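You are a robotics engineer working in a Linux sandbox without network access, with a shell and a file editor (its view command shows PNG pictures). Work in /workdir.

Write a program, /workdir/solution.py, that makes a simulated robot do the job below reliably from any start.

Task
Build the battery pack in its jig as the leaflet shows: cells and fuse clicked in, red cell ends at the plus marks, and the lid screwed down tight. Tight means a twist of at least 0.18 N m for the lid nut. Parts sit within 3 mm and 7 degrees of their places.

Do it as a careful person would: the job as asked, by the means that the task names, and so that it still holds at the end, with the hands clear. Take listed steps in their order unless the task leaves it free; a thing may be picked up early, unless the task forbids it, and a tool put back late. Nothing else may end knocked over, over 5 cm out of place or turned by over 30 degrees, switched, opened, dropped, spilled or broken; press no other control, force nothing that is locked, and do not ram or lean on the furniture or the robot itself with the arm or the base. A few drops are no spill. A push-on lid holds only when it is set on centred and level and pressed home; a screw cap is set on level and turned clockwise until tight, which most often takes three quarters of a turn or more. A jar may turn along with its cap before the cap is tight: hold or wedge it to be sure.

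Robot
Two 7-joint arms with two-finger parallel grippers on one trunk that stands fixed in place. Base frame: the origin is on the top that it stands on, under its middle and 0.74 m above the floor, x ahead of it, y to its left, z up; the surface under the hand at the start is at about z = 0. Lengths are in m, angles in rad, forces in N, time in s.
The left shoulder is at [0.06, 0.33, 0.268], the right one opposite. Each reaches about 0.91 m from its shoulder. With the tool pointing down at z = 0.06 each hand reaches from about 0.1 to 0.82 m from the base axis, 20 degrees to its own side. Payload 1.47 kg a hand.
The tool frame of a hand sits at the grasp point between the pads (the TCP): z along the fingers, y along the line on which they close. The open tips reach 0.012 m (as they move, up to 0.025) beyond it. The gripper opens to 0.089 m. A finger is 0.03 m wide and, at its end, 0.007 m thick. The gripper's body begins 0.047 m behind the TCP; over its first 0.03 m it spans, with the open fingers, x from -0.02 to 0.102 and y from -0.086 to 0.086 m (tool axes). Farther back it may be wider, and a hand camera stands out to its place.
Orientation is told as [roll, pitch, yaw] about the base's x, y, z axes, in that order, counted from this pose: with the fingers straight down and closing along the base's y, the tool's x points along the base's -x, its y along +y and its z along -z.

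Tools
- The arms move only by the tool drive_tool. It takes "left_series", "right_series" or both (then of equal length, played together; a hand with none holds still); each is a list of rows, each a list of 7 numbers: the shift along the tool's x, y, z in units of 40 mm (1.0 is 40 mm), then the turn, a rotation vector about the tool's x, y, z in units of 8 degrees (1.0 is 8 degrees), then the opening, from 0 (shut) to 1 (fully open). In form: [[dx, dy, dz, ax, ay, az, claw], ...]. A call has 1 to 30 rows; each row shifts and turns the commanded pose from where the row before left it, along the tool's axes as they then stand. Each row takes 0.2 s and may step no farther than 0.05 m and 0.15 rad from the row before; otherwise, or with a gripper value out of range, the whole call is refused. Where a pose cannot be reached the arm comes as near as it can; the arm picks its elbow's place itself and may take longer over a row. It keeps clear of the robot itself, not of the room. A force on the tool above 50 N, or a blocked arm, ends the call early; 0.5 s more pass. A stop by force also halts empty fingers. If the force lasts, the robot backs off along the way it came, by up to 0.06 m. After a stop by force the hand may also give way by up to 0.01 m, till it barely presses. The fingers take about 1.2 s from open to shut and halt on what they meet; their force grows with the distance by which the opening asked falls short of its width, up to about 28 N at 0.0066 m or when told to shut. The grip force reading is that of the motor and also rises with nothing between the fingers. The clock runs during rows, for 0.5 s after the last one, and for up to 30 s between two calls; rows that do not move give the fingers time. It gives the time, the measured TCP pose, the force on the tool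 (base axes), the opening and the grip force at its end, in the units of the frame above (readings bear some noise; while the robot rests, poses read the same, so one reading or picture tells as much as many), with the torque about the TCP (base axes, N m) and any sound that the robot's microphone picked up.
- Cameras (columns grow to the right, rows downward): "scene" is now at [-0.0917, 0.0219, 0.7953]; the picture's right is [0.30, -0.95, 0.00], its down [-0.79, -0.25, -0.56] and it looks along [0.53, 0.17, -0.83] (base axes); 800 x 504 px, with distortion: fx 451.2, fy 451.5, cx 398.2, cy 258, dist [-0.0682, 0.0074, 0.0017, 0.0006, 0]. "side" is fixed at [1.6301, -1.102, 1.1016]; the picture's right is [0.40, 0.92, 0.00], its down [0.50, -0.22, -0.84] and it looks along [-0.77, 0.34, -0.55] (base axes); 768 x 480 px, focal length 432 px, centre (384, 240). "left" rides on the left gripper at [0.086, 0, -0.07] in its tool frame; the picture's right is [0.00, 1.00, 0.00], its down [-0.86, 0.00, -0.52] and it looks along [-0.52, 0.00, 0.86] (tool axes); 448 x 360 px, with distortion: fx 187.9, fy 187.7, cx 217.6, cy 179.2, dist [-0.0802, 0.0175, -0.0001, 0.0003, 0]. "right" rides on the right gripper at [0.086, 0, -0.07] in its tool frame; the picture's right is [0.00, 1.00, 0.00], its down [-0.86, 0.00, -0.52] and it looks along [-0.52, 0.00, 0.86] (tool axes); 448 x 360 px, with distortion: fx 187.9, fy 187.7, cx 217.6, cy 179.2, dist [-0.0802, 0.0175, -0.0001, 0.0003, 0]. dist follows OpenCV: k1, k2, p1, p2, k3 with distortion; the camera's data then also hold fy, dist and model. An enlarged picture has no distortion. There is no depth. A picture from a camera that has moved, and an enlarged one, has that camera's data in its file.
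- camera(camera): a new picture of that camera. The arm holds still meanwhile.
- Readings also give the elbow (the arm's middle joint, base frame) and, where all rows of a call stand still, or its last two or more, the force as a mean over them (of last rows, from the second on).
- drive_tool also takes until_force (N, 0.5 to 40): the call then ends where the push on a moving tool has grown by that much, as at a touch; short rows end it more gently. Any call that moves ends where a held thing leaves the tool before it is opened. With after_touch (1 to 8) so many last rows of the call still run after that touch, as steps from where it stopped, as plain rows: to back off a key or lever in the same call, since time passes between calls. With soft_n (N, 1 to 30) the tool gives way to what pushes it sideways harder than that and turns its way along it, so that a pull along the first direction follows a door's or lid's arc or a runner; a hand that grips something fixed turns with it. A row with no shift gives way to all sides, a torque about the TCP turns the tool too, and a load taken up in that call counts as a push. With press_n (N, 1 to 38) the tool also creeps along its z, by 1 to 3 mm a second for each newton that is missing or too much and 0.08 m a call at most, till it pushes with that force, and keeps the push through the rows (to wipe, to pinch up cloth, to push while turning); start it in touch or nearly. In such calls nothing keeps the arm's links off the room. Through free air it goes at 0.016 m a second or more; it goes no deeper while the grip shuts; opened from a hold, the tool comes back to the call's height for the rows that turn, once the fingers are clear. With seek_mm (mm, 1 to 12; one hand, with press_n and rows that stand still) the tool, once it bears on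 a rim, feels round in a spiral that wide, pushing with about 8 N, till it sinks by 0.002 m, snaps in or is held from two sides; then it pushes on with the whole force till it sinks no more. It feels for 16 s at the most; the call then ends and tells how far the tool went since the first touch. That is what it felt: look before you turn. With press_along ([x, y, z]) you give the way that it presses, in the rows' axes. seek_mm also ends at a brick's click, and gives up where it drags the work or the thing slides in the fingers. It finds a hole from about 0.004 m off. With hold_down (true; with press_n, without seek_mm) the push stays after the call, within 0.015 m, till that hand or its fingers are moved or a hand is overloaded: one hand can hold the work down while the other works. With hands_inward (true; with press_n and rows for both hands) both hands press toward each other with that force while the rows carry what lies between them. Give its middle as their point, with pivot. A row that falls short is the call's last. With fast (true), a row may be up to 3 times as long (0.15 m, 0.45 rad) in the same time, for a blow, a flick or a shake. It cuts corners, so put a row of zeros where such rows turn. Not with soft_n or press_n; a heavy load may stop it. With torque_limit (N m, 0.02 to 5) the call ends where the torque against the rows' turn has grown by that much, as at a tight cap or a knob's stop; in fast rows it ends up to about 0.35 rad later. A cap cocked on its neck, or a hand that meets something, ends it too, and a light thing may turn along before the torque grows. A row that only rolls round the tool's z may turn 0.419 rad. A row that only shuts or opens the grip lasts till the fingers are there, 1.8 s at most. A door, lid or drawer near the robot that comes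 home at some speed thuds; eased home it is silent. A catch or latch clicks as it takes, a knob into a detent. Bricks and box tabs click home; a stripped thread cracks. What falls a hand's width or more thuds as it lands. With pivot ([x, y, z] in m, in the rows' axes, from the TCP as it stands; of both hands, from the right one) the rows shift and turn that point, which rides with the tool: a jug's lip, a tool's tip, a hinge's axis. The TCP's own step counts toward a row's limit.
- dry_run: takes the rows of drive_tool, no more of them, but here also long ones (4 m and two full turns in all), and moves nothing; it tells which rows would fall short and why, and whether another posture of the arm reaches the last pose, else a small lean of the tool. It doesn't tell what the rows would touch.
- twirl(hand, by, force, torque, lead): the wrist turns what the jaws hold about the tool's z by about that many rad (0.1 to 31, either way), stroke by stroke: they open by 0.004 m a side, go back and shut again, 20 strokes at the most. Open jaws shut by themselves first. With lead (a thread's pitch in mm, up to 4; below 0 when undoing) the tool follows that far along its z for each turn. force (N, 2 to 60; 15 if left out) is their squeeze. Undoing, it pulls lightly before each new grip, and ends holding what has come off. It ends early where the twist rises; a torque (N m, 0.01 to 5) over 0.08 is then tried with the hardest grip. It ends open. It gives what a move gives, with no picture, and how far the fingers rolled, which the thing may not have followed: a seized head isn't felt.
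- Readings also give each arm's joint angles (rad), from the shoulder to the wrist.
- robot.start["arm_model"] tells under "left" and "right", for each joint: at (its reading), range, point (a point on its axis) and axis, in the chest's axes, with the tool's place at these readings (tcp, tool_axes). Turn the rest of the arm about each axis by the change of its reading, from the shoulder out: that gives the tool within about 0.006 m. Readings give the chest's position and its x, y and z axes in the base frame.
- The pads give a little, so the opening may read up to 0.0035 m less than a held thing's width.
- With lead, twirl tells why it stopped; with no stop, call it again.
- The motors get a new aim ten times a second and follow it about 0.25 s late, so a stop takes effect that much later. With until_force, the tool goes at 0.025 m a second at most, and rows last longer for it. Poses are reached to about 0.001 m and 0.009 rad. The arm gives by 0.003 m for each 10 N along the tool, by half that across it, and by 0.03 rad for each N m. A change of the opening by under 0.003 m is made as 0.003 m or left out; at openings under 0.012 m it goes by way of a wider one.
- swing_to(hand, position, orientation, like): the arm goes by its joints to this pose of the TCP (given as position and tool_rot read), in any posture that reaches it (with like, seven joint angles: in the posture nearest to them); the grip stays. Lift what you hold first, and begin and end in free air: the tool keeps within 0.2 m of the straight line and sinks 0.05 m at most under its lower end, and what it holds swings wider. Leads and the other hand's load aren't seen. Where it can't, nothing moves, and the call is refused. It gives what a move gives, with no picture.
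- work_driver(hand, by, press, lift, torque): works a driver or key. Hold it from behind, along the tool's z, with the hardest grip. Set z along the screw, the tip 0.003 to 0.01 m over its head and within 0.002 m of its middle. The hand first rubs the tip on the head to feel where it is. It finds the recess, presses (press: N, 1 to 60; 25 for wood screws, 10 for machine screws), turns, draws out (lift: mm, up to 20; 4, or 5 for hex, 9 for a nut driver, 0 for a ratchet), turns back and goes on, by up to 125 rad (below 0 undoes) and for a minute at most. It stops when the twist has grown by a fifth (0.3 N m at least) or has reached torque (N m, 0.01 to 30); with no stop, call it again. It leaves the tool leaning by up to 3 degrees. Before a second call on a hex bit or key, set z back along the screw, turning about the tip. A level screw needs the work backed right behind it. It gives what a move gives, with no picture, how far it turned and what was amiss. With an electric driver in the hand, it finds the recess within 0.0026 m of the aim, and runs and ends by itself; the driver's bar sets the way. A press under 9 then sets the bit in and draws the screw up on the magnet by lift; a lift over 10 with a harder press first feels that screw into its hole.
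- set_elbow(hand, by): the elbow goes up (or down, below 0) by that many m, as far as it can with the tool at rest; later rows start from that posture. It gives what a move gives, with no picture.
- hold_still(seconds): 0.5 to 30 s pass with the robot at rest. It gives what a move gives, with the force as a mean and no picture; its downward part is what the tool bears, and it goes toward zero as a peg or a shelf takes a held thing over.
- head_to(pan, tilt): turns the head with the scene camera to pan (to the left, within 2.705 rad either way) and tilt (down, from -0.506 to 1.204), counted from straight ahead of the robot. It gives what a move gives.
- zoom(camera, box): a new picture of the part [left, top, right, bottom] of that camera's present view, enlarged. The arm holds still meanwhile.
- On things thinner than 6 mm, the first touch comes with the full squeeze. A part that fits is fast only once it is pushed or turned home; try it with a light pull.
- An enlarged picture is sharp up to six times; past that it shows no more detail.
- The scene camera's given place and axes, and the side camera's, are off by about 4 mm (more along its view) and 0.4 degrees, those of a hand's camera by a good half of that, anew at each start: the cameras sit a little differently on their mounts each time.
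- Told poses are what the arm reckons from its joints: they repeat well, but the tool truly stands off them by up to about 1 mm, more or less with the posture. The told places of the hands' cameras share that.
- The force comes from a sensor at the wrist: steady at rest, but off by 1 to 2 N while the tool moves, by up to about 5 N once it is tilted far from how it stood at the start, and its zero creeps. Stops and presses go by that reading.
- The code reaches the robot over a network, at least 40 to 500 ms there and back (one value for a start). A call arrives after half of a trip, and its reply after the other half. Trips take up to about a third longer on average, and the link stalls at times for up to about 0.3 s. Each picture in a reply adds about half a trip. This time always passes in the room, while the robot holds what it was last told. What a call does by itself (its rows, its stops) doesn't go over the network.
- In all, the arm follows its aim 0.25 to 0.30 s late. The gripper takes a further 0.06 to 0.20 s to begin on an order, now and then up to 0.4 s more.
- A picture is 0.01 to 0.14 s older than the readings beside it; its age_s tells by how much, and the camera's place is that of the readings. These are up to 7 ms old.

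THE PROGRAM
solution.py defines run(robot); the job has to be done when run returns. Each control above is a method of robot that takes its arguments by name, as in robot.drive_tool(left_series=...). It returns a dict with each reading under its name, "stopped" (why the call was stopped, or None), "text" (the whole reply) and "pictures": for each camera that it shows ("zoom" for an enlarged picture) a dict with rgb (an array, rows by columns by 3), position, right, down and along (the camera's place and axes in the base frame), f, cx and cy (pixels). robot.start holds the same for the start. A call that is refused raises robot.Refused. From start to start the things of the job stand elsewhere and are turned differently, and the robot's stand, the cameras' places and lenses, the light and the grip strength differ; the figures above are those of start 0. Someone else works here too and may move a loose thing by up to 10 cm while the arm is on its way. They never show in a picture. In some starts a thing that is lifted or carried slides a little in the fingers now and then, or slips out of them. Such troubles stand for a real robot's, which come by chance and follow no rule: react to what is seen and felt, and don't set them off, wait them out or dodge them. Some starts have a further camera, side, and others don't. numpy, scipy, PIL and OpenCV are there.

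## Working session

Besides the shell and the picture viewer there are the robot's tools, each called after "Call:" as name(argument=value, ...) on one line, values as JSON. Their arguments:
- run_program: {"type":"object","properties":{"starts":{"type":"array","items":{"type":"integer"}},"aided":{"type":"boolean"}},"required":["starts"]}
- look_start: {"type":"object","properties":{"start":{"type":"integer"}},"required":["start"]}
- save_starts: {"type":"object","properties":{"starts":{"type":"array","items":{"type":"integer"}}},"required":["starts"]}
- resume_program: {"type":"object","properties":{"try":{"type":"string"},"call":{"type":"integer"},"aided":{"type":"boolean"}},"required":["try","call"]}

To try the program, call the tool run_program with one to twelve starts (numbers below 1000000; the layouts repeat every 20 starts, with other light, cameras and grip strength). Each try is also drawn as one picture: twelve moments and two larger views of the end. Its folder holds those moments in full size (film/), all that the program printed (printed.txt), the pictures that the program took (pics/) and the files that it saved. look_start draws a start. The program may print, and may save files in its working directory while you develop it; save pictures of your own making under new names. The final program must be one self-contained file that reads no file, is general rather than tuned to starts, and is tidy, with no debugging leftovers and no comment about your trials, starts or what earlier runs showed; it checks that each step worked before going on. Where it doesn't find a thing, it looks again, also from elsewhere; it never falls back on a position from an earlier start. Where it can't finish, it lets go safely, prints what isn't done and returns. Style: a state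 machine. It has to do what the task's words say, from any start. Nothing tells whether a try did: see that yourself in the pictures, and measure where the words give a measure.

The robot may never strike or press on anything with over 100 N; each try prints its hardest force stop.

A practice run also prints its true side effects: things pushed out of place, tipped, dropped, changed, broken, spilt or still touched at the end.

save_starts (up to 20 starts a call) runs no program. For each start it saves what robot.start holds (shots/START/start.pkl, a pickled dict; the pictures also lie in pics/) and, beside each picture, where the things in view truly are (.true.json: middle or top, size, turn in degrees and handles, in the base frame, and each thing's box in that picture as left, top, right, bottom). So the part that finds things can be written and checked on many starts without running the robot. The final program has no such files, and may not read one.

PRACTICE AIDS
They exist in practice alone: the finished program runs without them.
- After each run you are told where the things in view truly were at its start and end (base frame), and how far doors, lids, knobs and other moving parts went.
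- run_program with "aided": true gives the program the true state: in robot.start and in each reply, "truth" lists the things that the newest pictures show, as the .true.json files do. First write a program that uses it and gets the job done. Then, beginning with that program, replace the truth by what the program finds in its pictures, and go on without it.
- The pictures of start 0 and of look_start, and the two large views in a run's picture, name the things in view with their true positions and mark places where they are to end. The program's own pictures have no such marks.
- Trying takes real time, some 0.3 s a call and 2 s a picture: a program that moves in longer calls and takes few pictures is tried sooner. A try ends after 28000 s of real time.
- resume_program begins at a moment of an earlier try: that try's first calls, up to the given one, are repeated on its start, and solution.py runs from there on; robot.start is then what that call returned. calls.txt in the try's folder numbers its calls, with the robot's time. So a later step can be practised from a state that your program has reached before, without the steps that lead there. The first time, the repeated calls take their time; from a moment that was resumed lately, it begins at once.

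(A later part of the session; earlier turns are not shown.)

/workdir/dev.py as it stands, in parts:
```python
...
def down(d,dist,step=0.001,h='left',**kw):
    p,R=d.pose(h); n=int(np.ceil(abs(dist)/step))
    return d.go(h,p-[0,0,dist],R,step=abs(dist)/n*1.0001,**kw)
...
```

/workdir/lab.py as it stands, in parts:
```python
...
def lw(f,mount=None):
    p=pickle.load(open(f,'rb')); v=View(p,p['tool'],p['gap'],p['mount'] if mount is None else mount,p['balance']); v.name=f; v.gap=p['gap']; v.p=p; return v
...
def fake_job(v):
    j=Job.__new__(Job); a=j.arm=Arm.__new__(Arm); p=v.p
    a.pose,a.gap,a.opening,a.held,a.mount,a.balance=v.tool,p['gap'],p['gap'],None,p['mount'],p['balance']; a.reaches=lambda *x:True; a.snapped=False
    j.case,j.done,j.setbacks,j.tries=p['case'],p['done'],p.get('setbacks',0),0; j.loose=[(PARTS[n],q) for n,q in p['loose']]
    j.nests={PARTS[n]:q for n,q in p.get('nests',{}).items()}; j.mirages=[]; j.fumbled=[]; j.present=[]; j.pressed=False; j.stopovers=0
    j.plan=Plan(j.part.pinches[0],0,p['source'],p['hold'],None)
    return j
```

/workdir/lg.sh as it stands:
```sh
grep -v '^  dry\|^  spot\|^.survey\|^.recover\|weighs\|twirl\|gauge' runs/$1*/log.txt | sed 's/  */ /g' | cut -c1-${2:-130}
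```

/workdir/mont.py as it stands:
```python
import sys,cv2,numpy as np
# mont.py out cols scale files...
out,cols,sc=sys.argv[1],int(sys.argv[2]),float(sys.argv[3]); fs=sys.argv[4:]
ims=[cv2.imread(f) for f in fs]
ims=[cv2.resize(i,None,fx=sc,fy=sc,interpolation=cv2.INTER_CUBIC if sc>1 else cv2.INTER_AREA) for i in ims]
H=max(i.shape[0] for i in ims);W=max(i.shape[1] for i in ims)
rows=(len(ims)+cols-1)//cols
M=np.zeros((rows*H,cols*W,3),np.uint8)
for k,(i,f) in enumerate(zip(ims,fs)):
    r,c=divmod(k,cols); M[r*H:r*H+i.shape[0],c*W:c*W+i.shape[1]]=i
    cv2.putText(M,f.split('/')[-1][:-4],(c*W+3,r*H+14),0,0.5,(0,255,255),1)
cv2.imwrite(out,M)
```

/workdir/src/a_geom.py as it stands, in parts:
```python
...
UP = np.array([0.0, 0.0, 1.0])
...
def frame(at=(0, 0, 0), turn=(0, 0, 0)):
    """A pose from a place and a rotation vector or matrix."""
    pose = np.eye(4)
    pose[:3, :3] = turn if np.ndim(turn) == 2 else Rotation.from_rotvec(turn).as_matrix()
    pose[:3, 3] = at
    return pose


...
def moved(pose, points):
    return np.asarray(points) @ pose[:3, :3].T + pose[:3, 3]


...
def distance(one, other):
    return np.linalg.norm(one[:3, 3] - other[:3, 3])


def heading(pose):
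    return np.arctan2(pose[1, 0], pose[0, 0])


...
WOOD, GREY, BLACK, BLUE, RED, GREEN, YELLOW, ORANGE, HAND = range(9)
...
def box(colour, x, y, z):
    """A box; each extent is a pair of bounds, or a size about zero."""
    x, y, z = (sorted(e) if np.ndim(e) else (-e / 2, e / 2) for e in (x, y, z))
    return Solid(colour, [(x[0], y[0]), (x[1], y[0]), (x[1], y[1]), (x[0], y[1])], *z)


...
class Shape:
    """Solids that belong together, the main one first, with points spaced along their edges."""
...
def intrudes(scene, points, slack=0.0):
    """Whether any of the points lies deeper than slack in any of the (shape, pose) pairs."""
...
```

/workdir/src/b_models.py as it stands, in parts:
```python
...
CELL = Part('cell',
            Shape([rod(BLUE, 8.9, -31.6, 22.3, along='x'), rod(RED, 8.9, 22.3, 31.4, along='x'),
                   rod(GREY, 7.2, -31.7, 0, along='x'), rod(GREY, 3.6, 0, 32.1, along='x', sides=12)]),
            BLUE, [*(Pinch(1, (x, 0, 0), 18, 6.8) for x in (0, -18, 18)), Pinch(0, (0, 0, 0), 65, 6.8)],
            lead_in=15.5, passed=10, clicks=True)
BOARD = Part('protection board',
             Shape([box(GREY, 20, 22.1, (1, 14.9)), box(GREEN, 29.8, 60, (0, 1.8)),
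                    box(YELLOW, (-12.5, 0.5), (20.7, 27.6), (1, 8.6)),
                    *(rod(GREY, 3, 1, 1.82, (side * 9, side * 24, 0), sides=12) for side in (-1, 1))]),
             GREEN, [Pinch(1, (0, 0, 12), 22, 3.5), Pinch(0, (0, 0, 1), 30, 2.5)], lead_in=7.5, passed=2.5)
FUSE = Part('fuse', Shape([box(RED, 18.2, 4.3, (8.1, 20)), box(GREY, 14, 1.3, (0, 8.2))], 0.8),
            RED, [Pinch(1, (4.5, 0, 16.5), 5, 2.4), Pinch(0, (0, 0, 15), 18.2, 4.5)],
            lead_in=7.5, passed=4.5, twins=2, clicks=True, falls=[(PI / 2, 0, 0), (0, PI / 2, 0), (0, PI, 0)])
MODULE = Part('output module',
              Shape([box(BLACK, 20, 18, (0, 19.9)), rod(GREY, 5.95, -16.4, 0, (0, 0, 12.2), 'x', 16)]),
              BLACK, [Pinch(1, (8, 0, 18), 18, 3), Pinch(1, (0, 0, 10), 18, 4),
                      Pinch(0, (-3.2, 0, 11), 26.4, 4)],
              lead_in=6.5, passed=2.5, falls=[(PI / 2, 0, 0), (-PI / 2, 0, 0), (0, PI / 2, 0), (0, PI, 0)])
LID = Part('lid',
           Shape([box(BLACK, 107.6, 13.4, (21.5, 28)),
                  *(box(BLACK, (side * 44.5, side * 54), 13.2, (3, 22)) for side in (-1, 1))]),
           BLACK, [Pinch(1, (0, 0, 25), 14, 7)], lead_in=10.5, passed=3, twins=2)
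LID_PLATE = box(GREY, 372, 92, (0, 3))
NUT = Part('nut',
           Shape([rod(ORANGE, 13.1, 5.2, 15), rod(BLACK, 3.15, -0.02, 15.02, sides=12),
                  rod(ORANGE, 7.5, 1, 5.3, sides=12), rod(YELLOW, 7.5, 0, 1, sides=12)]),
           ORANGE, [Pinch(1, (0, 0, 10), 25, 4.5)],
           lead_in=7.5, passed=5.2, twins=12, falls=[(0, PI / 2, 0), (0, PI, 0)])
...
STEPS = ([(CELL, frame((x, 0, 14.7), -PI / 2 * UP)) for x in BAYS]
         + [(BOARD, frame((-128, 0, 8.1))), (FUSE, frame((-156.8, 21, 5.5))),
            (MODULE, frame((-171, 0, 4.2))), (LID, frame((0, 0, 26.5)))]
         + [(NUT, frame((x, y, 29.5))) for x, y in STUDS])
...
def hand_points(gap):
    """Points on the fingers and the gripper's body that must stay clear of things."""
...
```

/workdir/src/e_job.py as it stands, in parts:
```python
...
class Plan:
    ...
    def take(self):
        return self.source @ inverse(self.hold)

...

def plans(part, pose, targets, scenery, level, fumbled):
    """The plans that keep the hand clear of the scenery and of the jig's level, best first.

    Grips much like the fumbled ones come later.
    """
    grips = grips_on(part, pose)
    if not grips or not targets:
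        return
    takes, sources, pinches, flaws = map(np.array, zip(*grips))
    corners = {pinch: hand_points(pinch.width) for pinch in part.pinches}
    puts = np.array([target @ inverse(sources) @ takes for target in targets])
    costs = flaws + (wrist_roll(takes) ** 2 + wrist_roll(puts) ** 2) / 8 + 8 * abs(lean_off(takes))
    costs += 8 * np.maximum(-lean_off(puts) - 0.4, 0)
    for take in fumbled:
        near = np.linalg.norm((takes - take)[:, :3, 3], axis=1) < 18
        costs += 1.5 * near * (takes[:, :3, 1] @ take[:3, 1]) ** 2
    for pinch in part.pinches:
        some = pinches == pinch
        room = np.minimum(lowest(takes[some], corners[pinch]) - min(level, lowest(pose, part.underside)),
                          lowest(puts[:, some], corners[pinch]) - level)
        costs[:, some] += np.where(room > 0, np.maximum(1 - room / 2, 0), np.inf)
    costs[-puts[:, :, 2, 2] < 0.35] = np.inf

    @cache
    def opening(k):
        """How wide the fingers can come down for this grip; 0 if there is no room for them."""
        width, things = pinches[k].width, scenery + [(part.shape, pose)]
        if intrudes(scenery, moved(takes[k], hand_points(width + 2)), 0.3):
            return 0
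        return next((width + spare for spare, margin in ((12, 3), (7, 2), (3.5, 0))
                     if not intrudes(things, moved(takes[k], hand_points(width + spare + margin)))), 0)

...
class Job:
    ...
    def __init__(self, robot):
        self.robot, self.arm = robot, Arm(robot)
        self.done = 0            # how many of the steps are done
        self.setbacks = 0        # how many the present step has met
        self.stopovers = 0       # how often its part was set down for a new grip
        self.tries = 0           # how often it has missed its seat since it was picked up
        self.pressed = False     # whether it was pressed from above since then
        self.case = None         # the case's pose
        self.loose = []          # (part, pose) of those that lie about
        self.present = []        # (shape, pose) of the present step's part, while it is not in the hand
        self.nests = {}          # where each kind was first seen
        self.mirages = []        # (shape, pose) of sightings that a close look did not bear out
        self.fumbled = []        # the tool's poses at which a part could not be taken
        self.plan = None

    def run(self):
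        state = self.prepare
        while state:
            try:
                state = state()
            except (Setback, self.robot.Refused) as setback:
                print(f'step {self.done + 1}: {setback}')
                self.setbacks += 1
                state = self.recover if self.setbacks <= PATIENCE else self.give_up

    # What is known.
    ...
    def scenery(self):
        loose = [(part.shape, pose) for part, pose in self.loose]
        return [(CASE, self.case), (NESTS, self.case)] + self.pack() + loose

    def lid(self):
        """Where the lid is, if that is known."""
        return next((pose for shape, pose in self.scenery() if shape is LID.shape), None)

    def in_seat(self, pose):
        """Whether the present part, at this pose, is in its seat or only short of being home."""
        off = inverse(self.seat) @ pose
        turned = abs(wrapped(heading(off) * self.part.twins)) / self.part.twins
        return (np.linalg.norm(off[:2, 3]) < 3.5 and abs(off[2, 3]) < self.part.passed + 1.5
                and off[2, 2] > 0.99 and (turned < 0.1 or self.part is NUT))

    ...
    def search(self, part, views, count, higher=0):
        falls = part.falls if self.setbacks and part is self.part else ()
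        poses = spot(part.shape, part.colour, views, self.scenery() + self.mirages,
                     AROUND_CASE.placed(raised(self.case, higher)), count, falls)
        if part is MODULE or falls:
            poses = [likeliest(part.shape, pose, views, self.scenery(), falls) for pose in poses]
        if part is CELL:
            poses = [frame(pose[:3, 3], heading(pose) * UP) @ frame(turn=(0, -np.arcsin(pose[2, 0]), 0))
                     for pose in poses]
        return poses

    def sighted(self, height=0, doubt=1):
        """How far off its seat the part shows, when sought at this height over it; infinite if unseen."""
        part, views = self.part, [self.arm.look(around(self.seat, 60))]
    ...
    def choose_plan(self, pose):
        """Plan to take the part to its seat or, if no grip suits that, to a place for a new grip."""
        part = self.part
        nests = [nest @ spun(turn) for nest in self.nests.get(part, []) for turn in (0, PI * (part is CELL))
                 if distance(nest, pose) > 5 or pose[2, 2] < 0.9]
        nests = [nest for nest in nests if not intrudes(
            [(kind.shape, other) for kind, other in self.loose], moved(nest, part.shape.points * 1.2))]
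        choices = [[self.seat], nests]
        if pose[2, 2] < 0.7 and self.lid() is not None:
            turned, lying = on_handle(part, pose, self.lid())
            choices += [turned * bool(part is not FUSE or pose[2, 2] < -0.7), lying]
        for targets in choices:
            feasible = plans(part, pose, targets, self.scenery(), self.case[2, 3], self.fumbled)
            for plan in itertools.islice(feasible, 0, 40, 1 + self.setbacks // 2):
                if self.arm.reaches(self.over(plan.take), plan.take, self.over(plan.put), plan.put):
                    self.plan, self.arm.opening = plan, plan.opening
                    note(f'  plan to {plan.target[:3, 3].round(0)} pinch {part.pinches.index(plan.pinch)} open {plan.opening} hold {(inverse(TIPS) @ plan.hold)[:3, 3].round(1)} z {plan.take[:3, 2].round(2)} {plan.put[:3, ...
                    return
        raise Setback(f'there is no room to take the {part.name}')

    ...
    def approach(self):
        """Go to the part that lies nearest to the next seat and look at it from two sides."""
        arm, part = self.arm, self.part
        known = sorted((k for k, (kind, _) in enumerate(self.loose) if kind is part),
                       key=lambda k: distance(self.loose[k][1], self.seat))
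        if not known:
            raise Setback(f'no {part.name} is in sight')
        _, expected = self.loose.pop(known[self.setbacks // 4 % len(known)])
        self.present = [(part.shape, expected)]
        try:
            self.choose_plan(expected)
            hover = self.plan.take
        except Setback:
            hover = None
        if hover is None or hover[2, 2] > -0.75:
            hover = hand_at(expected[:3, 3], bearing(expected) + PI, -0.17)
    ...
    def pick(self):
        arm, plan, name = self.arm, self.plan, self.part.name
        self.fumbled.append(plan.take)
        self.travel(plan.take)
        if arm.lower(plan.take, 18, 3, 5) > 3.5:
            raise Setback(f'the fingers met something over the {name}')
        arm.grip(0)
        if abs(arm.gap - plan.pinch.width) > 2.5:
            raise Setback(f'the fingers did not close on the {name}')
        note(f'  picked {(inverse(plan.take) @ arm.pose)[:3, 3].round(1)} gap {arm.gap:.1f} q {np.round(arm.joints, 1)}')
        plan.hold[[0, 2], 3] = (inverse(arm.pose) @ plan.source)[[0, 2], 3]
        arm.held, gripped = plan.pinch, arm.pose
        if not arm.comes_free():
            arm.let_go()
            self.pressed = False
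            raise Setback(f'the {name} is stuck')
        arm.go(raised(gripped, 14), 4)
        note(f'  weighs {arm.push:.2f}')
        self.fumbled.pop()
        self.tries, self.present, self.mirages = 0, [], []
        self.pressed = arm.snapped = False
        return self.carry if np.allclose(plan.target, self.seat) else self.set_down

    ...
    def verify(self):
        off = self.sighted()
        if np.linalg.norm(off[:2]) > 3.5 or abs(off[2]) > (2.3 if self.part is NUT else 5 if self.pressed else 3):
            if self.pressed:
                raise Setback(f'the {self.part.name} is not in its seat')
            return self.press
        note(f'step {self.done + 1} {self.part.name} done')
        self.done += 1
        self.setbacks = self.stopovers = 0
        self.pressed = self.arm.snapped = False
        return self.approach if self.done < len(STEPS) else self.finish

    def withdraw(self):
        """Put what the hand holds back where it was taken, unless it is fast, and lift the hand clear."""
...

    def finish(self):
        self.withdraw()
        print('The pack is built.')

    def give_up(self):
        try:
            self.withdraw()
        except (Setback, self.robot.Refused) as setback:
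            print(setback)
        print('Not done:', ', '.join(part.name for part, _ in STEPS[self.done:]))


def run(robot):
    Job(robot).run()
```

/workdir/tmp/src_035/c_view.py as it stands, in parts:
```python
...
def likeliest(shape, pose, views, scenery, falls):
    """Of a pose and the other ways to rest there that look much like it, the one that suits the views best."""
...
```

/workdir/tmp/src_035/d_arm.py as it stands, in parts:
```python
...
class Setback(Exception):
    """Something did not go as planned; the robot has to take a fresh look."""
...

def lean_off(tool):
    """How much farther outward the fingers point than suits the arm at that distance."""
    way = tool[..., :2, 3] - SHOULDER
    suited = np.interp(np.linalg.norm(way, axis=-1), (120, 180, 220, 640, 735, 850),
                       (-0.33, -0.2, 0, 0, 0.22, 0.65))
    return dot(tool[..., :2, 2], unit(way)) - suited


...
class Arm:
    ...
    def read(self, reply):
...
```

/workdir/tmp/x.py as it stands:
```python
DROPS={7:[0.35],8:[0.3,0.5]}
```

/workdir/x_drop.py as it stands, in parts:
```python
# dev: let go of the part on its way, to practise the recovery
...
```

View /workdir/tmp/m.png

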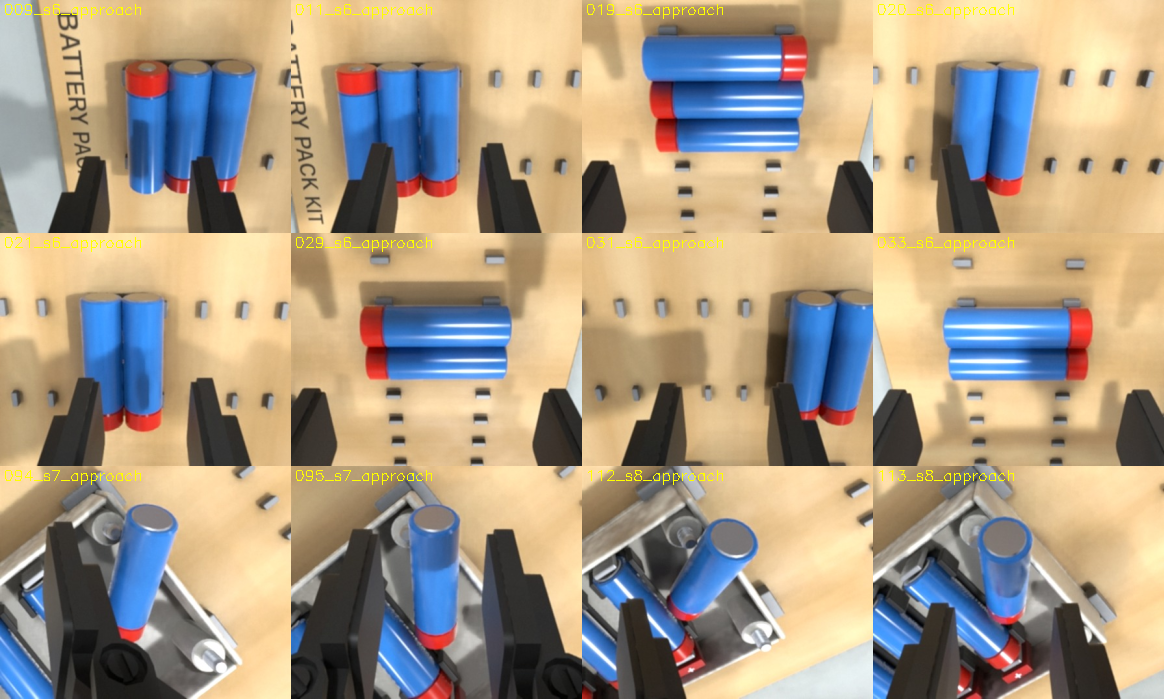

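```bash
cd /workdir && python3 - <<'E'
def rep(a,b):
    global s
    assert s.count(a)==1,(s.count(a),a); s=s.replace(a,b)
p='src/e_job.py'; s=open(p).read()
rep('''        if intrudes(scenery, moved(takes[k], hand_points(width + 2)), 0.3):
            return 0
''','''        if intrudes(scenery, moved(takes[k], np.r_[hand_points(width - 4), hand_points(width + 2)]), 0.3):
            return 0
''')
rep('''        if part is MODULE or falls:
            poses = [likeliest(part.shape, pose, views, self.scenery(), falls) for pose in poses]
        if part is CELL:
            poses = [frame(pose[:3, 3], heading(pose) * UP) @ frame(turn=(0, -np.arcsin(pose[2, 0]), 0))
                     for pose in poses]
        return poses
''','''        if part is CELL:
            return [frame(pose[:3, 3], heading(pose) * UP) @ frame(turn=(0, -np.arcsin(pose[2, 0]), 0))
                    for pose in poses]
        if part is MODULE or falls:
            return [likeliest(part.shape, pose, views, self.scenery(), falls) for pose in poses]
        return poses
''')
rep('''        self.loose = []
        wanted = [part for part, _ in STEPS[self.done:]]
        for part in (CELL, BOARD, NUT, LID, MODULE, FUSE):
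            if part in wanted:
                poses = self.search(part, views, wanted.count(part))
                self.loose += [(part, pose) for pose in poses]
                self.nests[part] = self.nests.get(part) or [pose for pose in poses if pose[2, 2] > 0.99]
''','''        known, self.loose = self.loose, []
        wanted = [part for part, _ in STEPS[self.done:]]
        for part in (CELL, BOARD, NUT, LID, MODULE, FUSE):
            if part in wanted:
                poses = self.search(part, views, wanted.count(part))
                unseen = [old for kind, old in known
                          if kind is part and all(distance(old, pose) > 12 for pose in poses)]
                self.loose += [(part, pose) for pose in (poses + unseen)[:wanted.count(part)]]
                self.nests[part] = self.nests.get(part) or [pose for pose in poses if pose[2, 2] > 0.99]
''')
rep('''        if not known:
            raise Setback''','''        if not known:
            self.mirages = []
            raise Setback''')
rep("falls = part.falls if self.setbacks and part is self.part else ()","falls = part.falls if self.upset and part is self.part else ()")
rep('''                self.setbacks += 1
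''','''                self.setbacks += 1
                self.upset.add(self.part)
''')
rep("falls = part.falls if self.upset and part is self.part else ()","falls = part.falls if part in self.upset else ()")
rep('''        self.stopovers = 0       # how often''','''        self.upset = set()       # the kinds that have met one, and so may have toppled
        self.stopovers = 0       # how often''')
open(p,'w').write(s)
p='src/b_models.py'; s=open(p).read()
rep("lead_in=15.5, passed=10, clicks=True)","lead_in=15.5, passed=10, clicks=True, falls=[(0, 0.65, 0), (0, -0.65, 0)])")
open(p,'w').write(s)
s=open('lab.py').read()
rep("j.mirages=[];","j.mirages=[]; j.upset={j.part};")
open('lab.py','w').write(s)
E
cat > t38.py <<'E'
exec(open('lab.py').read())
r=sys.argv[1]
for spec in sys.argv[2:]:
    a,b=map(int,spec.split('-')); vs=[lw(glob.glob(f'runs/{r}/out/{k:03d}*.pkl')[0]) for k in range(a,b+1)]
    j=fake_job(vs[-1]); log=[]; note=lambda *a:log.append(a[0]); t=time.time(); n=1
    if b-a>1: j.loose=[]; n=[p for p,_ in STEPS[j.done:]].count(j.part)
    f=j.search(j.part,vs,n); note=print
    print(spec,len(f),'of',n,*[f'{q[:3,3].round()} slope {np.degrees(np.arcsin(q[2,0])):.0f};' for q in f],round(time.time()-t),'s')
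    if not f: print(*log[:8],sep='\n')
    if b-a==1 and f:
        try: j.choose_plan(f[0])
        except Setback as e: print(e)
E
python3 t38.py 039_start20 94-95 112-113 88-93 96-101 106-111 18-19 12-17; python3 t38.py 038_start20 14-15 38-39 168-169 32-37 170-175
```

```text
94-95 1 of 1 [649. 163.  37.] slope -32; 3 s
  plan to [747. 298.  16.] pinch 1 open 30 hold [-25.9  -0.   -4.5] z [ 0.38  0.47 -0.8 ] [ 0.1  0.  -1. ]
112-113 1 of 1 [649. 163.  38.] slope -32; 4 s
  plan to [385. 150.  24.] pinch 0 open 30 hold [ 0.   0.  -2.7] z [ 0.  0. -1.] [ 0.   -0.53 -0.85]
88-93 2 of 2 [746. 335.  17.] slope 0; [650. 163.  38.] slope -31; 14 s
96-101 2 of 2 [746. 335.  17.] slope 0; [649. 163.  39.] slope -37; 14 s
106-111 1 of 1 [650. 163.  38.] slope -32; 8 s
18-19 1 of 1 [747. 298.  17.] slope -0; 2 s
  plan to [746. 149.  18.] pinch 3 open 77 hold [ -8.    0.  -11.8] z [ 0.  0. -1.] [ 0.  0. -1.]
12-17 3 of 3 [747. 299.  16.] slope 0; [746. 335.  16.] slope 0; [747. 317.  15.] slope 0; 16 s
14-15 1 of 1 [643. 138.  37.] slope 24; 3 s
  plan to [615. 149.  24.] pinch 0 open 21.5 hold [ 8.   0.  -6.8] z [-0.  0. -1.] [-0.    0.41 -0.91]
38-39 1 of 1 [634. 168.  32.] slope -22; 3 s
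  plan to [746. 149.  18.] pinch 1 open 21.5 hold [21.6  0.   1.2] z [-0.1   0.14 -0.99] [ 0.22  0.   -0.98]
168-169 1 of 1 [631. 123.  35.] slope 27; 3 s
  plan to [746. 149.  18.] pinch 2 open 30 hold [17.2  0.   2.6] z [-0.13 -0.1  -0.99] [ 0.3   0.   -0.95]
32-37 6 of 6 [747. 335.  16.] slope 0; [747. 261.  15.] slope 0; [684. 127.  18.] slope -0; [747. 298.  15.] slope 0; [747.  75.  17.] slope 0; [634. 167.  34.] slope -21; 20 s
170-175 4 of 4 [746. 334.  18.] slope 0; [683. 127.  18.] slope 0; [746. 298.  18.] slope 0; [631. 123.  36.] slope 26; 19 s
```

```bash
cd /workdir && python3 - <<'E'
def rep(a,b):
    global s
    assert s.count(a)==1,(s.count(a),a); s=s.replace(a,b)
p='src/e_job.py'; s=open(p).read()
a=s.index("    def finish(self):"); b=s.index("def run(robot):")
s=s[:a]+'''    def finish(self):
        """Clear the hand and tell what, if anything, is left undone."""
        try:
            self.withdraw()
        except (Setback, self.robot.Refused) as setback:
            print(setback)
        left = ', '.join(part.name for part, _ in STEPS[self.done:])
        print(f'Not done: {left}' if left else 'The pack is built.')


'''+s[b:]
rep("else self.give_up","else self.finish")
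open(p,'w').write(s)
E
python3 mkres.py runs/035_start22/out/006_s1_approach.pkl survey 0 0; echo 'DROPS={1:[0.55],2:[0.75],3:[0.5],4:[0.7],5:[0.35],6:[0.4],7:[0.45],8:[0.25]}' > tmp/x.py; python3 build.py MAX_REC=20 STOP_AT=8 tmp/res.py tmp/x.py x_drop.py
```

```text
1520 lines
```

Call:
resume_program(try="035_start22", call=2)

```text
start 22: the program ran to its end; ended at 2574 s after 1277 calls; force stops 0; side effects: bp lid is still touched; picture: runs/040_start22/film.png
truly, at the start (base frame, m): protection board middle [0.232, 0.105, 0.023], turned 180.0 degrees; output module middle [0.213, 0.185, 0.019], turned -180.0 degrees; battery case lid middle [0.487, 0.3, 0.031], turned -180.0 degrees; pack cell middle [0.747, 0.334, 0.017], turned -90.0 degrees; pack cell middle [0.747, 0.297, 0.017], turned 90.0 degrees; pack cell middle [0.747, 0.26, 0.017], turned 90.0 degrees; pack cell middle [0.747, 0.223, 0.017], turned -90.0 degrees; pack cell middle [0.747, 0.186, 0.017], turned 90.0 degrees; pack cell middle [0.747, 0.149, 0.017], turned -90.0 degrees; pack cell middle [0.747, 0.112, 0.017], turned -90.0 degrees; pack cell middle [0.747, 0.075, 0.017], turned 90.0 degrees; lid nut middle [0.242, 0.33, 0.016], turned -180.0 degrees; lid nut middle [0.18, 0.33, 0.016], turned -180.0 degrees; lid nut middle [0.242, 0.265, 0.016], turned -180.0 degrees; lid nut middle [0.18, 0.265, 0.016], turned -180.0 degrees; battery pack leaflet middle [0.498, -0.097, 0.133], turned -175.0 degrees
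truly, at the end (base frame, m): protection board middle [0.233, 0.105, 0.023], turned 180.0 degrees; output module middle [0.214, 0.185, 0.019], turned 180.0 degrees; battery case lid middle [0.49, 0.311, 0.031], turned 178.0 degrees; pack cell middle [0.419, 0.15, 0.023], turned 0.0 degrees; pack cell middle [0.451, 0.15, 0.024], turned 180.0 degrees; pack cell middle [0.538, 0.251, 0.017], turned 95.0 degrees; pack cell middle [0.484, 0.15, 0.023], turned 0.0 degrees; pack cell middle [0.55, 0.15, 0.023], turned 180.0 degrees; pack cell middle [0.616, 0.15, 0.023], turned 0.0 degrees; pack cell middle [0.583, 0.15, 0.023], turned 180.0 degrees; pack cell middle [0.517, 0.15, 0.024], turned -180.0 degrees; pack fuse middle [0.168, 0.105, 0.02], turned 180.0 degrees; lid nut middle [0.243, 0.33, 0.016], turned 180.0 degrees; lid nut middle [0.181, 0.33, 0.016], turned 180.0 degrees; lid nut middle [0.243, 0.265, 0.016], turned 180.0 degrees; lid nut middle [0.181, 0.265, 0.016], turned 180.0 degrees
step 1: dropped on purpose
step 2: dropped on purpose
step 3: dropped on purpose
step 3: the cell is not down in its seat
step 4: dropped on purpose
step 5: dropped on purpose
step 6: dropped on purpose
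step 6: the fingers met something over the cell
step 6: the fingers met something over the cell
step 6: the fingers met something over the cell
step 7: the fingers met something over the cell
step 7: the fingers met something over the cell
step 7: the fingers met something over the cell
step 7: the fingers met something over the cell
step 7: dropped on purpose
step 7: there is no room to take the cell
step 7: there is no room to take the cell
step 7: there is no room to take the cell
step 8: the hand did not get where it should: out of reach
step 8: dropped on purpose
step 8: the fingers met something over the cell
dev stop
clock 2573.6 calls 1277 pictures 203
```

```bash
cd /workdir; sh lg.sh 040 130 | grep -v 'rivals\| case\|pull\|stands\|picked\|held\|bore.*True'
```

```text
[approach step 1 t=26 call 15]
 plan to [615. 150. 23.] pinch 0 open 25 hold [ 0. -0. -4.8] z [ 0.17 0. -0.99] [-0. -0.17 -0.99]
 plan to [615. 150. 23.] pinch 0 open 25 hold [-0. -0. -4.8] z [ 0.17 -0. -0.99] [-0. -0.17 -0.99]
 !! DROP 0.55 [660. 152. 83.]
[approach step 1 t=119 call 54]
 plan to [615. 150. 23.] pinch 0 open 21.5 hold [ 0. -0. -2.7] z [-0. 0. -1.] [-0. -0. -1.]
 plan to [615. 150. 23.] pinch 0 open 21.5 hold [ 0. -0. -2.7] z [-0.08 0.31 -0.95] [ 0. 0.32 -0.95]
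step 1 cell done
[approach step 2 t=229 call 109]
 plan to [581. 150. 23.] pinch 0 open 25 hold [ 0. 0. -4.8] z [ 0.17 0. -0.99] [ 0. -0.17 -0.99]
 plan to [581. 150. 23.] pinch 0 open 25 hold [-0. -0. -6.8] z [ 0.17 0. -0.99] [ 0. -0.17 -0.99]
 !! DROP 0.75 [616. 143. 81.]
[approach step 2 t=294 call 149]
 plan to [747. 149. 16.] pinch 2 open 30 hold [17.8 -0. -0.3] z [ 0.15 -0.29 -0.95] [ 0.13 -0. -0.99]
 plan to [747. 149. 16.] pinch 2 open 30 hold [ 3.6 -0. 4.1] z [ 0. -0. -1.] [ 0.49 -0. -0.87]
[approach step 2 t=384 call 186]
 plan to [581. 150. 23.] pinch 0 open 25 hold [ 0. 0. -4.8] z [ 0.17 -0. -0.99] [-0. 0.17 -0.99]
 plan to [581. 150. 23.] pinch 0 open 25 hold [-0. 0. -4.8] z [ 0.17 0. -0.99] [-0. 0.17 -0.99]
step 2 cell done
[approach step 3 t=465 call 244]
 plan to [549. 150. 23.] pinch 0 open 25 hold [ 0. 0. -6.8] z [-0. -0. -1.] [ 0. 0. -1.]
 plan to [549. 150. 23.] pinch 0 open 25 hold [ 0. 0. -6.8] z [-0. -0. -1.] [ 0. -0. -1.]
 !! DROP 0.5 [635. 166. 81.]
[approach step 3 t=526 call 284]
 plan to [548. 150. 23.] pinch 0 open 30 hold [ 8. 0. -4.8] z [-0. -0. -1.] [-0. -0.61 -0.8 ]
 plan to [548. 150. 23.] pinch 0 open 30 hold [ 4. -0. -2.7] z [-0. -0. -1.] [-0. -0.57 -0.82]
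 blocked [ 1. -3. 16.3]
 blocked [-0.1 -3.7 17.6]
 bore 11.0:0 10.3:0 9.4:3 9.2:5 8.9:6 7.7:7 6.4:7 6.4:11 6.4:14 6.4:18 6.3:20 6.3:22 6.1:26 5.8:28 5.3:28 3.7:28 0.8:25 0.5:28 -0.
 pressed 11.2 False
 !! press Setback('the cell is not down in its seat') call 393 [548. 144. 76.]
[approach step 3 t=742 call 410]
 plan to [550. 149. 23.] pinch 0 open 30 hold [ 0. 0. -6.8] z [-0. 0. -1.] [-0. 0.26 -0.96]
 plan to [550. 149. 23.] pinch 0 open 30 hold [-0. 0. -6.8] z [ 0. 0. -1.] [-0. 0.23 -0.97]
step 3 cell done
[approach step 4 t=854 call 468]
 plan to [517. 149. 24.] pinch 0 open 30 hold [ 0. -0. -6.8] z [ 0.17 0. -0.99] [ 0. 0.17 -0.99]
 plan to [517. 149. 24.] pinch 0 open 30 hold [-0. 0. -4.8] z [ 0.17 0. -0.99] [ 0. 0.17 -0.99]
 !! DROP 0.7 [566. 131. 84.]
[approach step 4 t=917 call 508]
 plan to [517. 149. 23.] pinch 0 open 30 hold [ 0. 0. -6.8] z [-0. -0. -1.] [ 0. 0. -1.]
 plan to [517. 149. 23.] pinch 0 open 30 hold [ 0. 0. -6.8] z [-0. -0. -1.] [ 0. 0. -1.]
step 4 cell done
[approach step 5 t=1044 call 581]
 plan to [484. 150. 23.] pinch 0 open 25 hold [-0. 0. -6.8] z [-0. -0. -1.] [-0. 0. -1.]
 plan to [484. 150. 23.] pinch 0 open 25 hold [ 0. 0. -6.8] z [-0. -0. -1.] [-0. -0. -1.]
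 !! DROP 0.35 [634. 192. 83.]
[approach step 5 t=1097 call 613]
 plan to [484. 149. 23.] pinch 0 open 30 hold [ 0. 0. -6.8] z [-0. 0. -1.] [ 0. 0. -1.]
 plan to [484. 149. 23.] pinch 0 open 30 hold [ 0. 0. -6.8] z [-0. 0. -1.] [ 0. 0. -1.]
step 5 cell done
[approach step 6 t=1223 call 683]
 plan to [451. 150. 24.] pinch 0 open 25 hold [ 0. 0. -6.8] z [-0. -0. -1.] [-0. 0. -1.]
 plan to [451. 150. 24.] pinch 0 open 25 hold [ 0. -0. -6.8] z [-0. -0. -1.] [-0. -0. -1.]
 !! DROP 0.4 [598. 205. 81.]
[approach step 6 t=1275 call 715]
 plan to [451. 149. 23.] pinch 0 open 30 hold [ 0. 0. -6.8] z [-0. -0. -1.] [ 0. 0. -1.]
 plan to [451. 149. 23.] pinch 0 open 30 hold [ 0. 0. -6.8] z [-0. -0. -1.] [ 0. 0. -1.]
 !! pick Setback('the fingers met something over the cell') call 732 [609. 234. 44.]
[approach step 6 t=1356 call 749]
 plan to [451. 149. 24.] pinch 0 open 30 hold [ 0. -0. -6.8] z [-0. -0. -1.] [-0. 0. -1.]
 plan to [451. 149. 24.] pinch 0 open 30 hold [ 0. 0. -6.8] z [-0. -0. -1.] [ 0. -0. -1.]
 !! pick Setback('the fingers met something over the cell') call 766 [609. 235. 44.]
[approach step 6 t=1436 call 783]
 plan to [451. 150. 23.] pinch 0 open 30 hold [-0. 0. -6.8] z [-0. -0. -1.] [ 0. 0. -1.]
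 plan to [451. 150. 23.] pinch 0 open 30 hold [ 0. -0. -6.8] z [-0. -0. -1.] [ 0. 0. -1.]
 !! pick Setback('the fingers met something over the cell') call 792 [609. 233. 44.]
[approach step 6 t=1508 call 809]
 plan to [451. 150. 23.] pinch 0 open 25 hold [ 0. 0. -6.8] z [-0. -0. -1.] [ 0. 0.02 -1. ]
 plan to [451. 150. 23.] pinch 0 open 25 hold [-0. 0. -6.8] z [-0. -0. -1.] [-0. -0. -1.]
step 6 cell done
[approach step 7 t=1624 call 869]
 plan to [419. 149. 24.] pinch 0 open 30 hold [ 0. -0. -6.8] z [-0. -0. -1.] [-0. 0. -1.]
 plan to [419. 149. 24.] pinch 0 open 30 hold [ 0. -0. -6.8] z [-0. -0. -1.] [ 0. -0.03 -1. ]
 !! pick Setback('the fingers met something over the cell') call 883 [610. 236. 44.]
[approach step 7 t=1672 call 900]
 plan to [418. 150. 24.] pinch 0 open 30 hold [ 0. 0. -6.8] z [-0. -0. -1.] [-0. 0. -1.]
 plan to [418. 150. 24.] pinch 0 open 30 hold [ 0. 0. -6.8] z [-0. -0. -1.] [-0. 0. -1.]
 !! pick Setback('the fingers met something over the cell') call 917 [608. 234. 44.]
[approach step 7 t=1754 call 934]
 plan to [418. 150. 23.] pinch 0 open 30 hold [ 0. 0. -6.8] z [-0. -0. -1.] [-0. -0. -1.]
 plan to [418. 150. 23.] pinch 0 open 30 hold [ 0. 0. -6.8] z [-0. -0. -1.] [-0. -0. -1.]
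 !! pick Setback('the fingers met something over the cell') call 946 [608. 235. 44.]
[approach step 7 t=1828 call 963]
 plan to [418. 150. 24.] pinch 0 open 30 hold [-0. 0. -6.8] z [-0. -0. -1.] [-0. 0. -1.]
 plan to [418. 150. 24.] pinch 0 open 30 hold [-0. -0. -6.8] z [-0. -0. -1.] [ 0. -0. -1.]
 !! pick Setback('the fingers met something over the cell') call 976 [609. 235. 44.]
[approach step 7 t=1906 call 993]
 plan to [418. 150. 23.] pinch 0 open 30 hold [ 0. 0. -6.8] z [-0. -0. -1.] [ 0. -0. -1.]
 plan to [418. 150. 23.] pinch 0 open 30 hold [ 0. 0. -6.8] z [-0. -0. -1.] [-0. 0. -1.]
 !! DROP 0.45 [583. 242. 81.]
[approach step 7 t=1999 call 1032]
 !! approach Setback('there is no room to take the cell') call 1036 [609. 222. 69.]
[approach step 7 t=2066 call 1053]
 !! approach Setback('there is no room to take the cell') call 1057 [609. 222. 69.]
[approach step 7 t=2132 call 1074]
 !! approach Setback('there is no room to take the cell') call 1078 [609. 222. 70.]
[approach step 7 t=2199 call 1095]
 plan to [747. 186. 18.] pinch 1 open 21.5 hold [17. -0. 3.1] z [ 0.32 0.03 -0.95] [ 0.32 0. -0.95]
 plan to [747. 186. 18.] pinch 3 open 77 hold [ 0. 0. -11.8] z [-0. -0. -1.] [-0. -0. -1.]
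[approach step 7 t=2293 call 1132]
 plan to [418. 150. 23.] pinch 0 open 30 hold [-0. 0. -4.8] z [ 0.17 0. -0.99] [ 0. -0.17 -0.99]
 plan to [418. 150. 23.] pinch 0 open 30 hold [ 0. 0. -4.8] z [ 0.17 -0. -0.99] [ 0. -0.17 -0.99]
step 7 cell done
[approach step 8 t=2381 call 1196]
 plan to [385. 150. 24.] pinch 1 open 25 hold [2.3 0. 4.1] z [-0.56 -0.22 -0.8 ] [ 0. -0.61 -0.8 ]
 plan to [385. 150. 24.] pinch 0 open 21.5 hold [-4. 0. -6.8] z [-0. -0. -1.] [ 0. 0. -1.]
 !! pick Setback('the hand did not get where it should: out of reach') call 1206 [636. 228. 84.]
[approach step 8 t=2430 call 1223]
 plan to [385. 150. 23.] pinch 0 open 21.5 hold [-0. -0. -6.8] z [-0. -0. -1.] [ 0. 0. -1.]
 plan to [385. 150. 23.] pinch 0 open 21.5 hold [-4. 0. -2.7] z [-0.3 -0.11 -0.95] [-0. -0.32 -0.95]
 !! DROP 0.25 [537. 202. 83.]
[approach step 8 t=2519 call 1260]
 plan to [385. 150. 23.] pinch 0 open 30 hold [-0. -0. -6.8] z [-0. -0. -1.] [-0. 0. -1.]
 plan to [385. 150. 23.] pinch 0 open 30 hold [ 0. 0. -6.8] z [-0. -0. -1.] [ 0. -0. -1.]
 !! pick Setback('the fingers met something over the cell') call 1277 [538. 250. 44.]
```

```bash
cd /workdir; o=runs/040_start22/out; ls $o | grep 's[3678]_approach.jpg' | cut -c1-6 | tr '\n' ' '; python3 mont.py tmp/m.png 4 0.65 $(ls $o/*s6_approach.jpg | sed -n '3,4p') $(ls $o/*s7_approach.jpg | sed -n '12p;18p') $(ls $o/*s8_approach.jpg | sed -n '2p;6p') $(ls $o/*s8_survey.jpg | tail -5 | head -1) $(ls $o/*s3_align.jpg | tail -2 | head -1); sed -n '/DROP 0.5 /,/step 3 cell done/p' runs/040_start22/log.txt | grep -v 'spot\|rivals' | sed 's/  */ /g' | cut -c1-200 | head -32
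```

```text
032_s3 033_s3 040_s3 041_s3 051_s3 052_s3 079_s6 080_s6 087_s6 088_s6 095_s6 096_s6 103_s6 104_s6 111_s6 112_s6 115_s7 116_s7 123_s7 124_s7 131_s7 132_s7 139_s7 140_s7 147_s7 148_s7 155_s7 156_s7 163_s7 164_s7 171_s7 172_s7 179_s7 180_s7 181_s7 182_s7 185_s8 186_s8 193_s8 194_s8 201_s8 202_s8  !! DROP 0.5 [635. 166. 81.]
[recover step 3 t=502 call 267]
[survey step 3 t=507 call 270]
[approach step 3 t=526 call 284]
 plan to [548. 150. 23.] pinch 0 open 30 hold [ 8. 0. -4.8] z [-0. -0. -1.] [-0. -0.61 -0.8 ]
 plan to [548. 150. 23.] pinch 0 open 30 hold [ 4. -0. -2.7] z [-0. -0. -1.] [-0. -0.57 -0.82]
 picked [0. 0. 0.2] gap 18.4 q [ 0.3 0.7 -0.1 1.6 0.1 0.9 1. ]
 pull -0.70
 weighs -0.60
 held [0.6 0.1 0.3 2.3 5.1] share 0.66
 case [ 0.5 -1.4 0.6 -2.3] share 0.48
 blocked [ 1. -3. 16.3]
 pull 0.00
 held [ 0.5 0. -0.1 -0.9 1.3] share 0.64
 case [-0.5 -0.1 -0.9 1.3] share 0.43
 blocked [-0.1 -3.7 17.6]
 pull -0.10
 held [ 0.5 0. -0.1 -1.9 1.4] share 0.71
 case [0.2 0.1 0.5 1.9] share 0.47
 gauge 3.3:0.2 3.3:0.9 3.3:2.5
 bore 11.0:0 10.3:0 9.4:3 9.2:5 8.9:6 7.7:7 6.4:7 6.4:11 6.4:14 6.4:18 6.3:20 6.3:22 6.1:26 5.8:28 5.3:28 3.7:28 0.8:25 0.5:28 -0.6:28 -1.8:30 -1.8:33 -1.8:37 [1.6 0.2] False
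 pressed 11.2 False
 !! press Setback('the cell is not down in its seat') call 393 [548. 144. 76.]
[recover step 3 t=715 call 393]
[survey step 3 t=720 call 396]
[approach step 3 t=742 call 410]
 plan to [550. 149. 23.] pinch 0 open 30 hold [ 0. 0. -6.8] z [-0. 0. -1.] [-0. 0.26 -0.96]
 plan to [550. 149. 23.] pinch 0 open 30 hold [-0. 0. -6.8] z [ 0. 0. -1.] [-0. 0.23 -0.97]
 picked [-0.2 -0.2 0.2] gap 18.0 q [ 0.8 0.5 -0.5 2. 0.3 0.7 -1.5]
 pull -0.30
 weighs -0.50
 held [-0.8 0.1 -0.7 1.7 2.2] share 0.95
```

View /workdir/tmp/m.png

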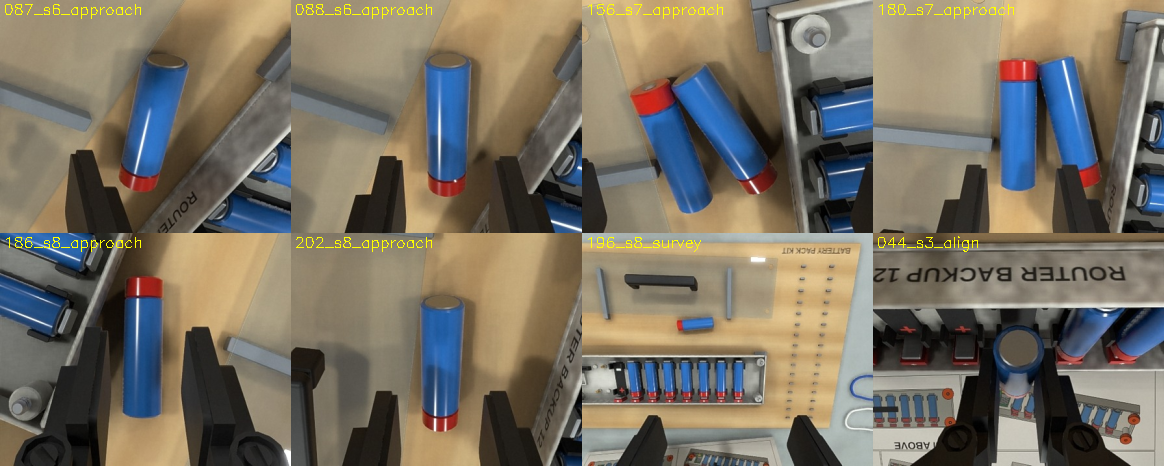

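```bash
cd /workdir && python3 - <<'E'
def rep(a,b):
    global s
    assert s.count(a)==1,(s.count(a),a); s=s.replace(a,b)
p='src/e_job.py'; s=open(p).read()
rep('''def plans(part, pose, targets, scenery, level, fumbled):
    """The plans that keep the hand clear of the scenery and of the jig's level, best first.

    Grips much like the fumbled ones come later.
    """''','''def plans(part, pose, targets, slant, scenery, level, fumbled):
    """The plans that keep the hand clear of the scenery and of the jig's level, best first.

    The hand may lean by slant at the target. Grips like a fumbled one come later, or not at all.
    """''')
rep('''    for take in fumbled:
        near = np.linalg.norm((takes - take)[:, :3, 3], axis=1) < 18
        costs += 1.5 * near * (takes[:, :3, 1] @ take[:3, 1]) ** 2
''','''    costs += np.where(tilt_of(puts) < slant, 2 * np.maximum(tilt_of(puts) - tilt_of(takes), 0), np.inf)
    repeats = sum((np.linalg.norm((takes - take)[:, :3, 3], axis=1) < 18)
                  & (abs(takes[:, :3, 1] @ take[:3, 1]) > 0.8) for take in fumbled)
    costs += np.where(repeats < 2, 1.5 * repeats, np.inf)
''')
rep('''    costs[-puts[:, :, 2, 2] < 0.35] = np.inf
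''','')
rep('''        choices = [[self.seat], nests]
''','''        choices = [([self.seat], 0.45 if part is CELL else 1.2), (nests, 1.2)]
''')
rep('''            choices += [turned * bool(part is not FUSE or pose[2, 2] < -0.7), lying]
        for targets in choices:
            feasible = plans(part, pose, targets, self.scenery(), self.case[2, 3], self.fumbled)
''','''            choices += [(turned * bool(part is not FUSE or pose[2, 2] < -0.7), 1.2), (lying, 1.2)]
        for targets, slant in choices:
            feasible = plans(part, pose, targets, slant, self.obstacles(), self.case[2, 3], self.fumbled)
''')
rep('''        raise Setback(f'there is no room''','''        self.fumbled = []
        raise Setback(f'there is no room''')
rep('''        self.fumbled.pop()
        self.tries, self.present, self.mirages = 0, [], []
''','''        self.tries, self.present, self.mirages, self.fumbled = 0, [], [], []
''')
rep('''    def in_seat(self, pose):''','''    def obstacles(self):
        """The scenery, and the lid's clear plate that the camera sees through."""
        return self.scenery() + ([] if self.lid() is None else [(LID_SKIRT, self.lid())])

    def in_seat(self, pose):''')
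rep("# the tool's poses at which a part could not be taken","# the tool's poses at which it could not be taken")
open(p,'w').write(s)
p='src/b_models.py'; s=open(p).read()
rep('''LID_PLATE = box(GREY, 372, 92, (0, 3))
''','''LID_PLATE = box(GREY, 372, 92, (0, 3))
LID_SKIRT = Shape([box(GREY, 376, 97, (-8, 1))], 100)      # where fingers beside the plate must not go
''')
open(p,'w').write(s)
p='src/d_arm.py'; s=open(p).read()
rep('''def lean_off(tool):''','''def tilt_of(tool):
    """How far the fingers point from straight down."""
    return np.arccos(np.clip(-tool[..., 2, 2], -1, 1))


def lean_off(tool):''')
open(p,'w').write(s)
E
python3 t38.py 040_start22 14-15 26-27 40-41 87-88 155-156 185-186 201-202;  python3 t38.py 039_start20 94-95 112-113; python3 t38.py 038_start20 14-15 38-39 168-169 40-41
```

```text
14-15 1 of 1 [697. 177.  18.] slope -0; 1 s
  plan to [615. 150.  23.] pinch 0 open 21.5 hold [ 0.  -0.  -2.7] z [-0.08  0.31 -0.95] [ 0.    0.32 -0.95]
26-27 1 of 1 [648. 146.  36.] slope 30; 3 s
  plan to [747. 149.  16.] pinch 2 open 30 hold [-18.    0.   -2.4] z [ 0.22 -0.43 -0.88] [-0.02  0.   -1.  ]
40-41 1 of 1 [650. 165.  38.] slope -35; 3 s
  plan to [747. 186.  18.] pinch 0 open 30 hold [-8.  -0.  -2.7] z [-0.  0. -1.] [ 0.57  0.   -0.82]
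87-88 1 of 1 [609. 233.  17.] slope 0; 1 s
  plan to [451. 149.  23.] pinch 0 open 21.5 hold [12.  -0.  -2.7] z [-0.16 -0.06 -0.99] [-0.   -0.17 -0.99]
155-156 1 of 1 [614. 221.  18.] slope -0; 2 s
there is no room to take the cell
185-186 1 of 1 [614. 221.  17.] slope 0; 1 s
  plan to [385. 150.  24.] pinch 0 open 21.5 hold [-4.   0.  -6.8] z [-0. -0. -1.] [ 0.  0. -1.]
201-202 1 of 1 [538. 250.  17.] slope -0; 1 s
  plan to [747. 186.  18.] pinch 3 open 77 hold [-12.    0.  -11.8] z [ 0.  0. -1.] [-0. -0. -1.]
94-95 1 of 1 [649. 163.  37.] slope -32; 3 s
  plan to [747. 298.  16.] pinch 1 open 30 hold [-25.9  -0.   -4.5] z [ 0.38  0.47 -0.8 ] [ 0.1  0.  -1. ]
112-113 1 of 1 [649. 163.  38.] slope -32; 3 s
  plan to [746. 149.  18.] pinch 0 open 30 hold [-4.  -0.  -2.7] z [ 0.  0. -1.] [ 0.53  0.01 -0.85]
14-15 1 of 1 [643. 138.  37.] slope 24; 2 s
  plan to [615. 149.  24.] pinch 0 open 21.5 hold [ 8.   0.  -6.8] z [-0.  0. -1.] [-0.    0.41 -0.91]
38-39 1 of 1 [634. 168.  32.] slope -22; 3 s
  plan to [746. 149.  18.] pinch 1 open 21.5 hold [21.6  0.   1.2] z [-0.1   0.14 -0.99] [ 0.22  0.   -0.98]
168-169 1 of 1 [631. 123.  35.] slope 27; 3 s
  plan to [746. 149.  18.] pinch 2 open 30 hold [17.2  0.   2.6] z [-0.13 -0.1  -0.99] [ 0.3   0.   -0.95]
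40-41 1 of 1 [683. 128.  17.] slope 0; 2 s
  plan to [747. 112.  17.] pinch 3 open 77 hold [-8.  -0.  -9.8] z [ 0.17 -0.03 -0.99] [ 0.   -0.17 -0.99]
```

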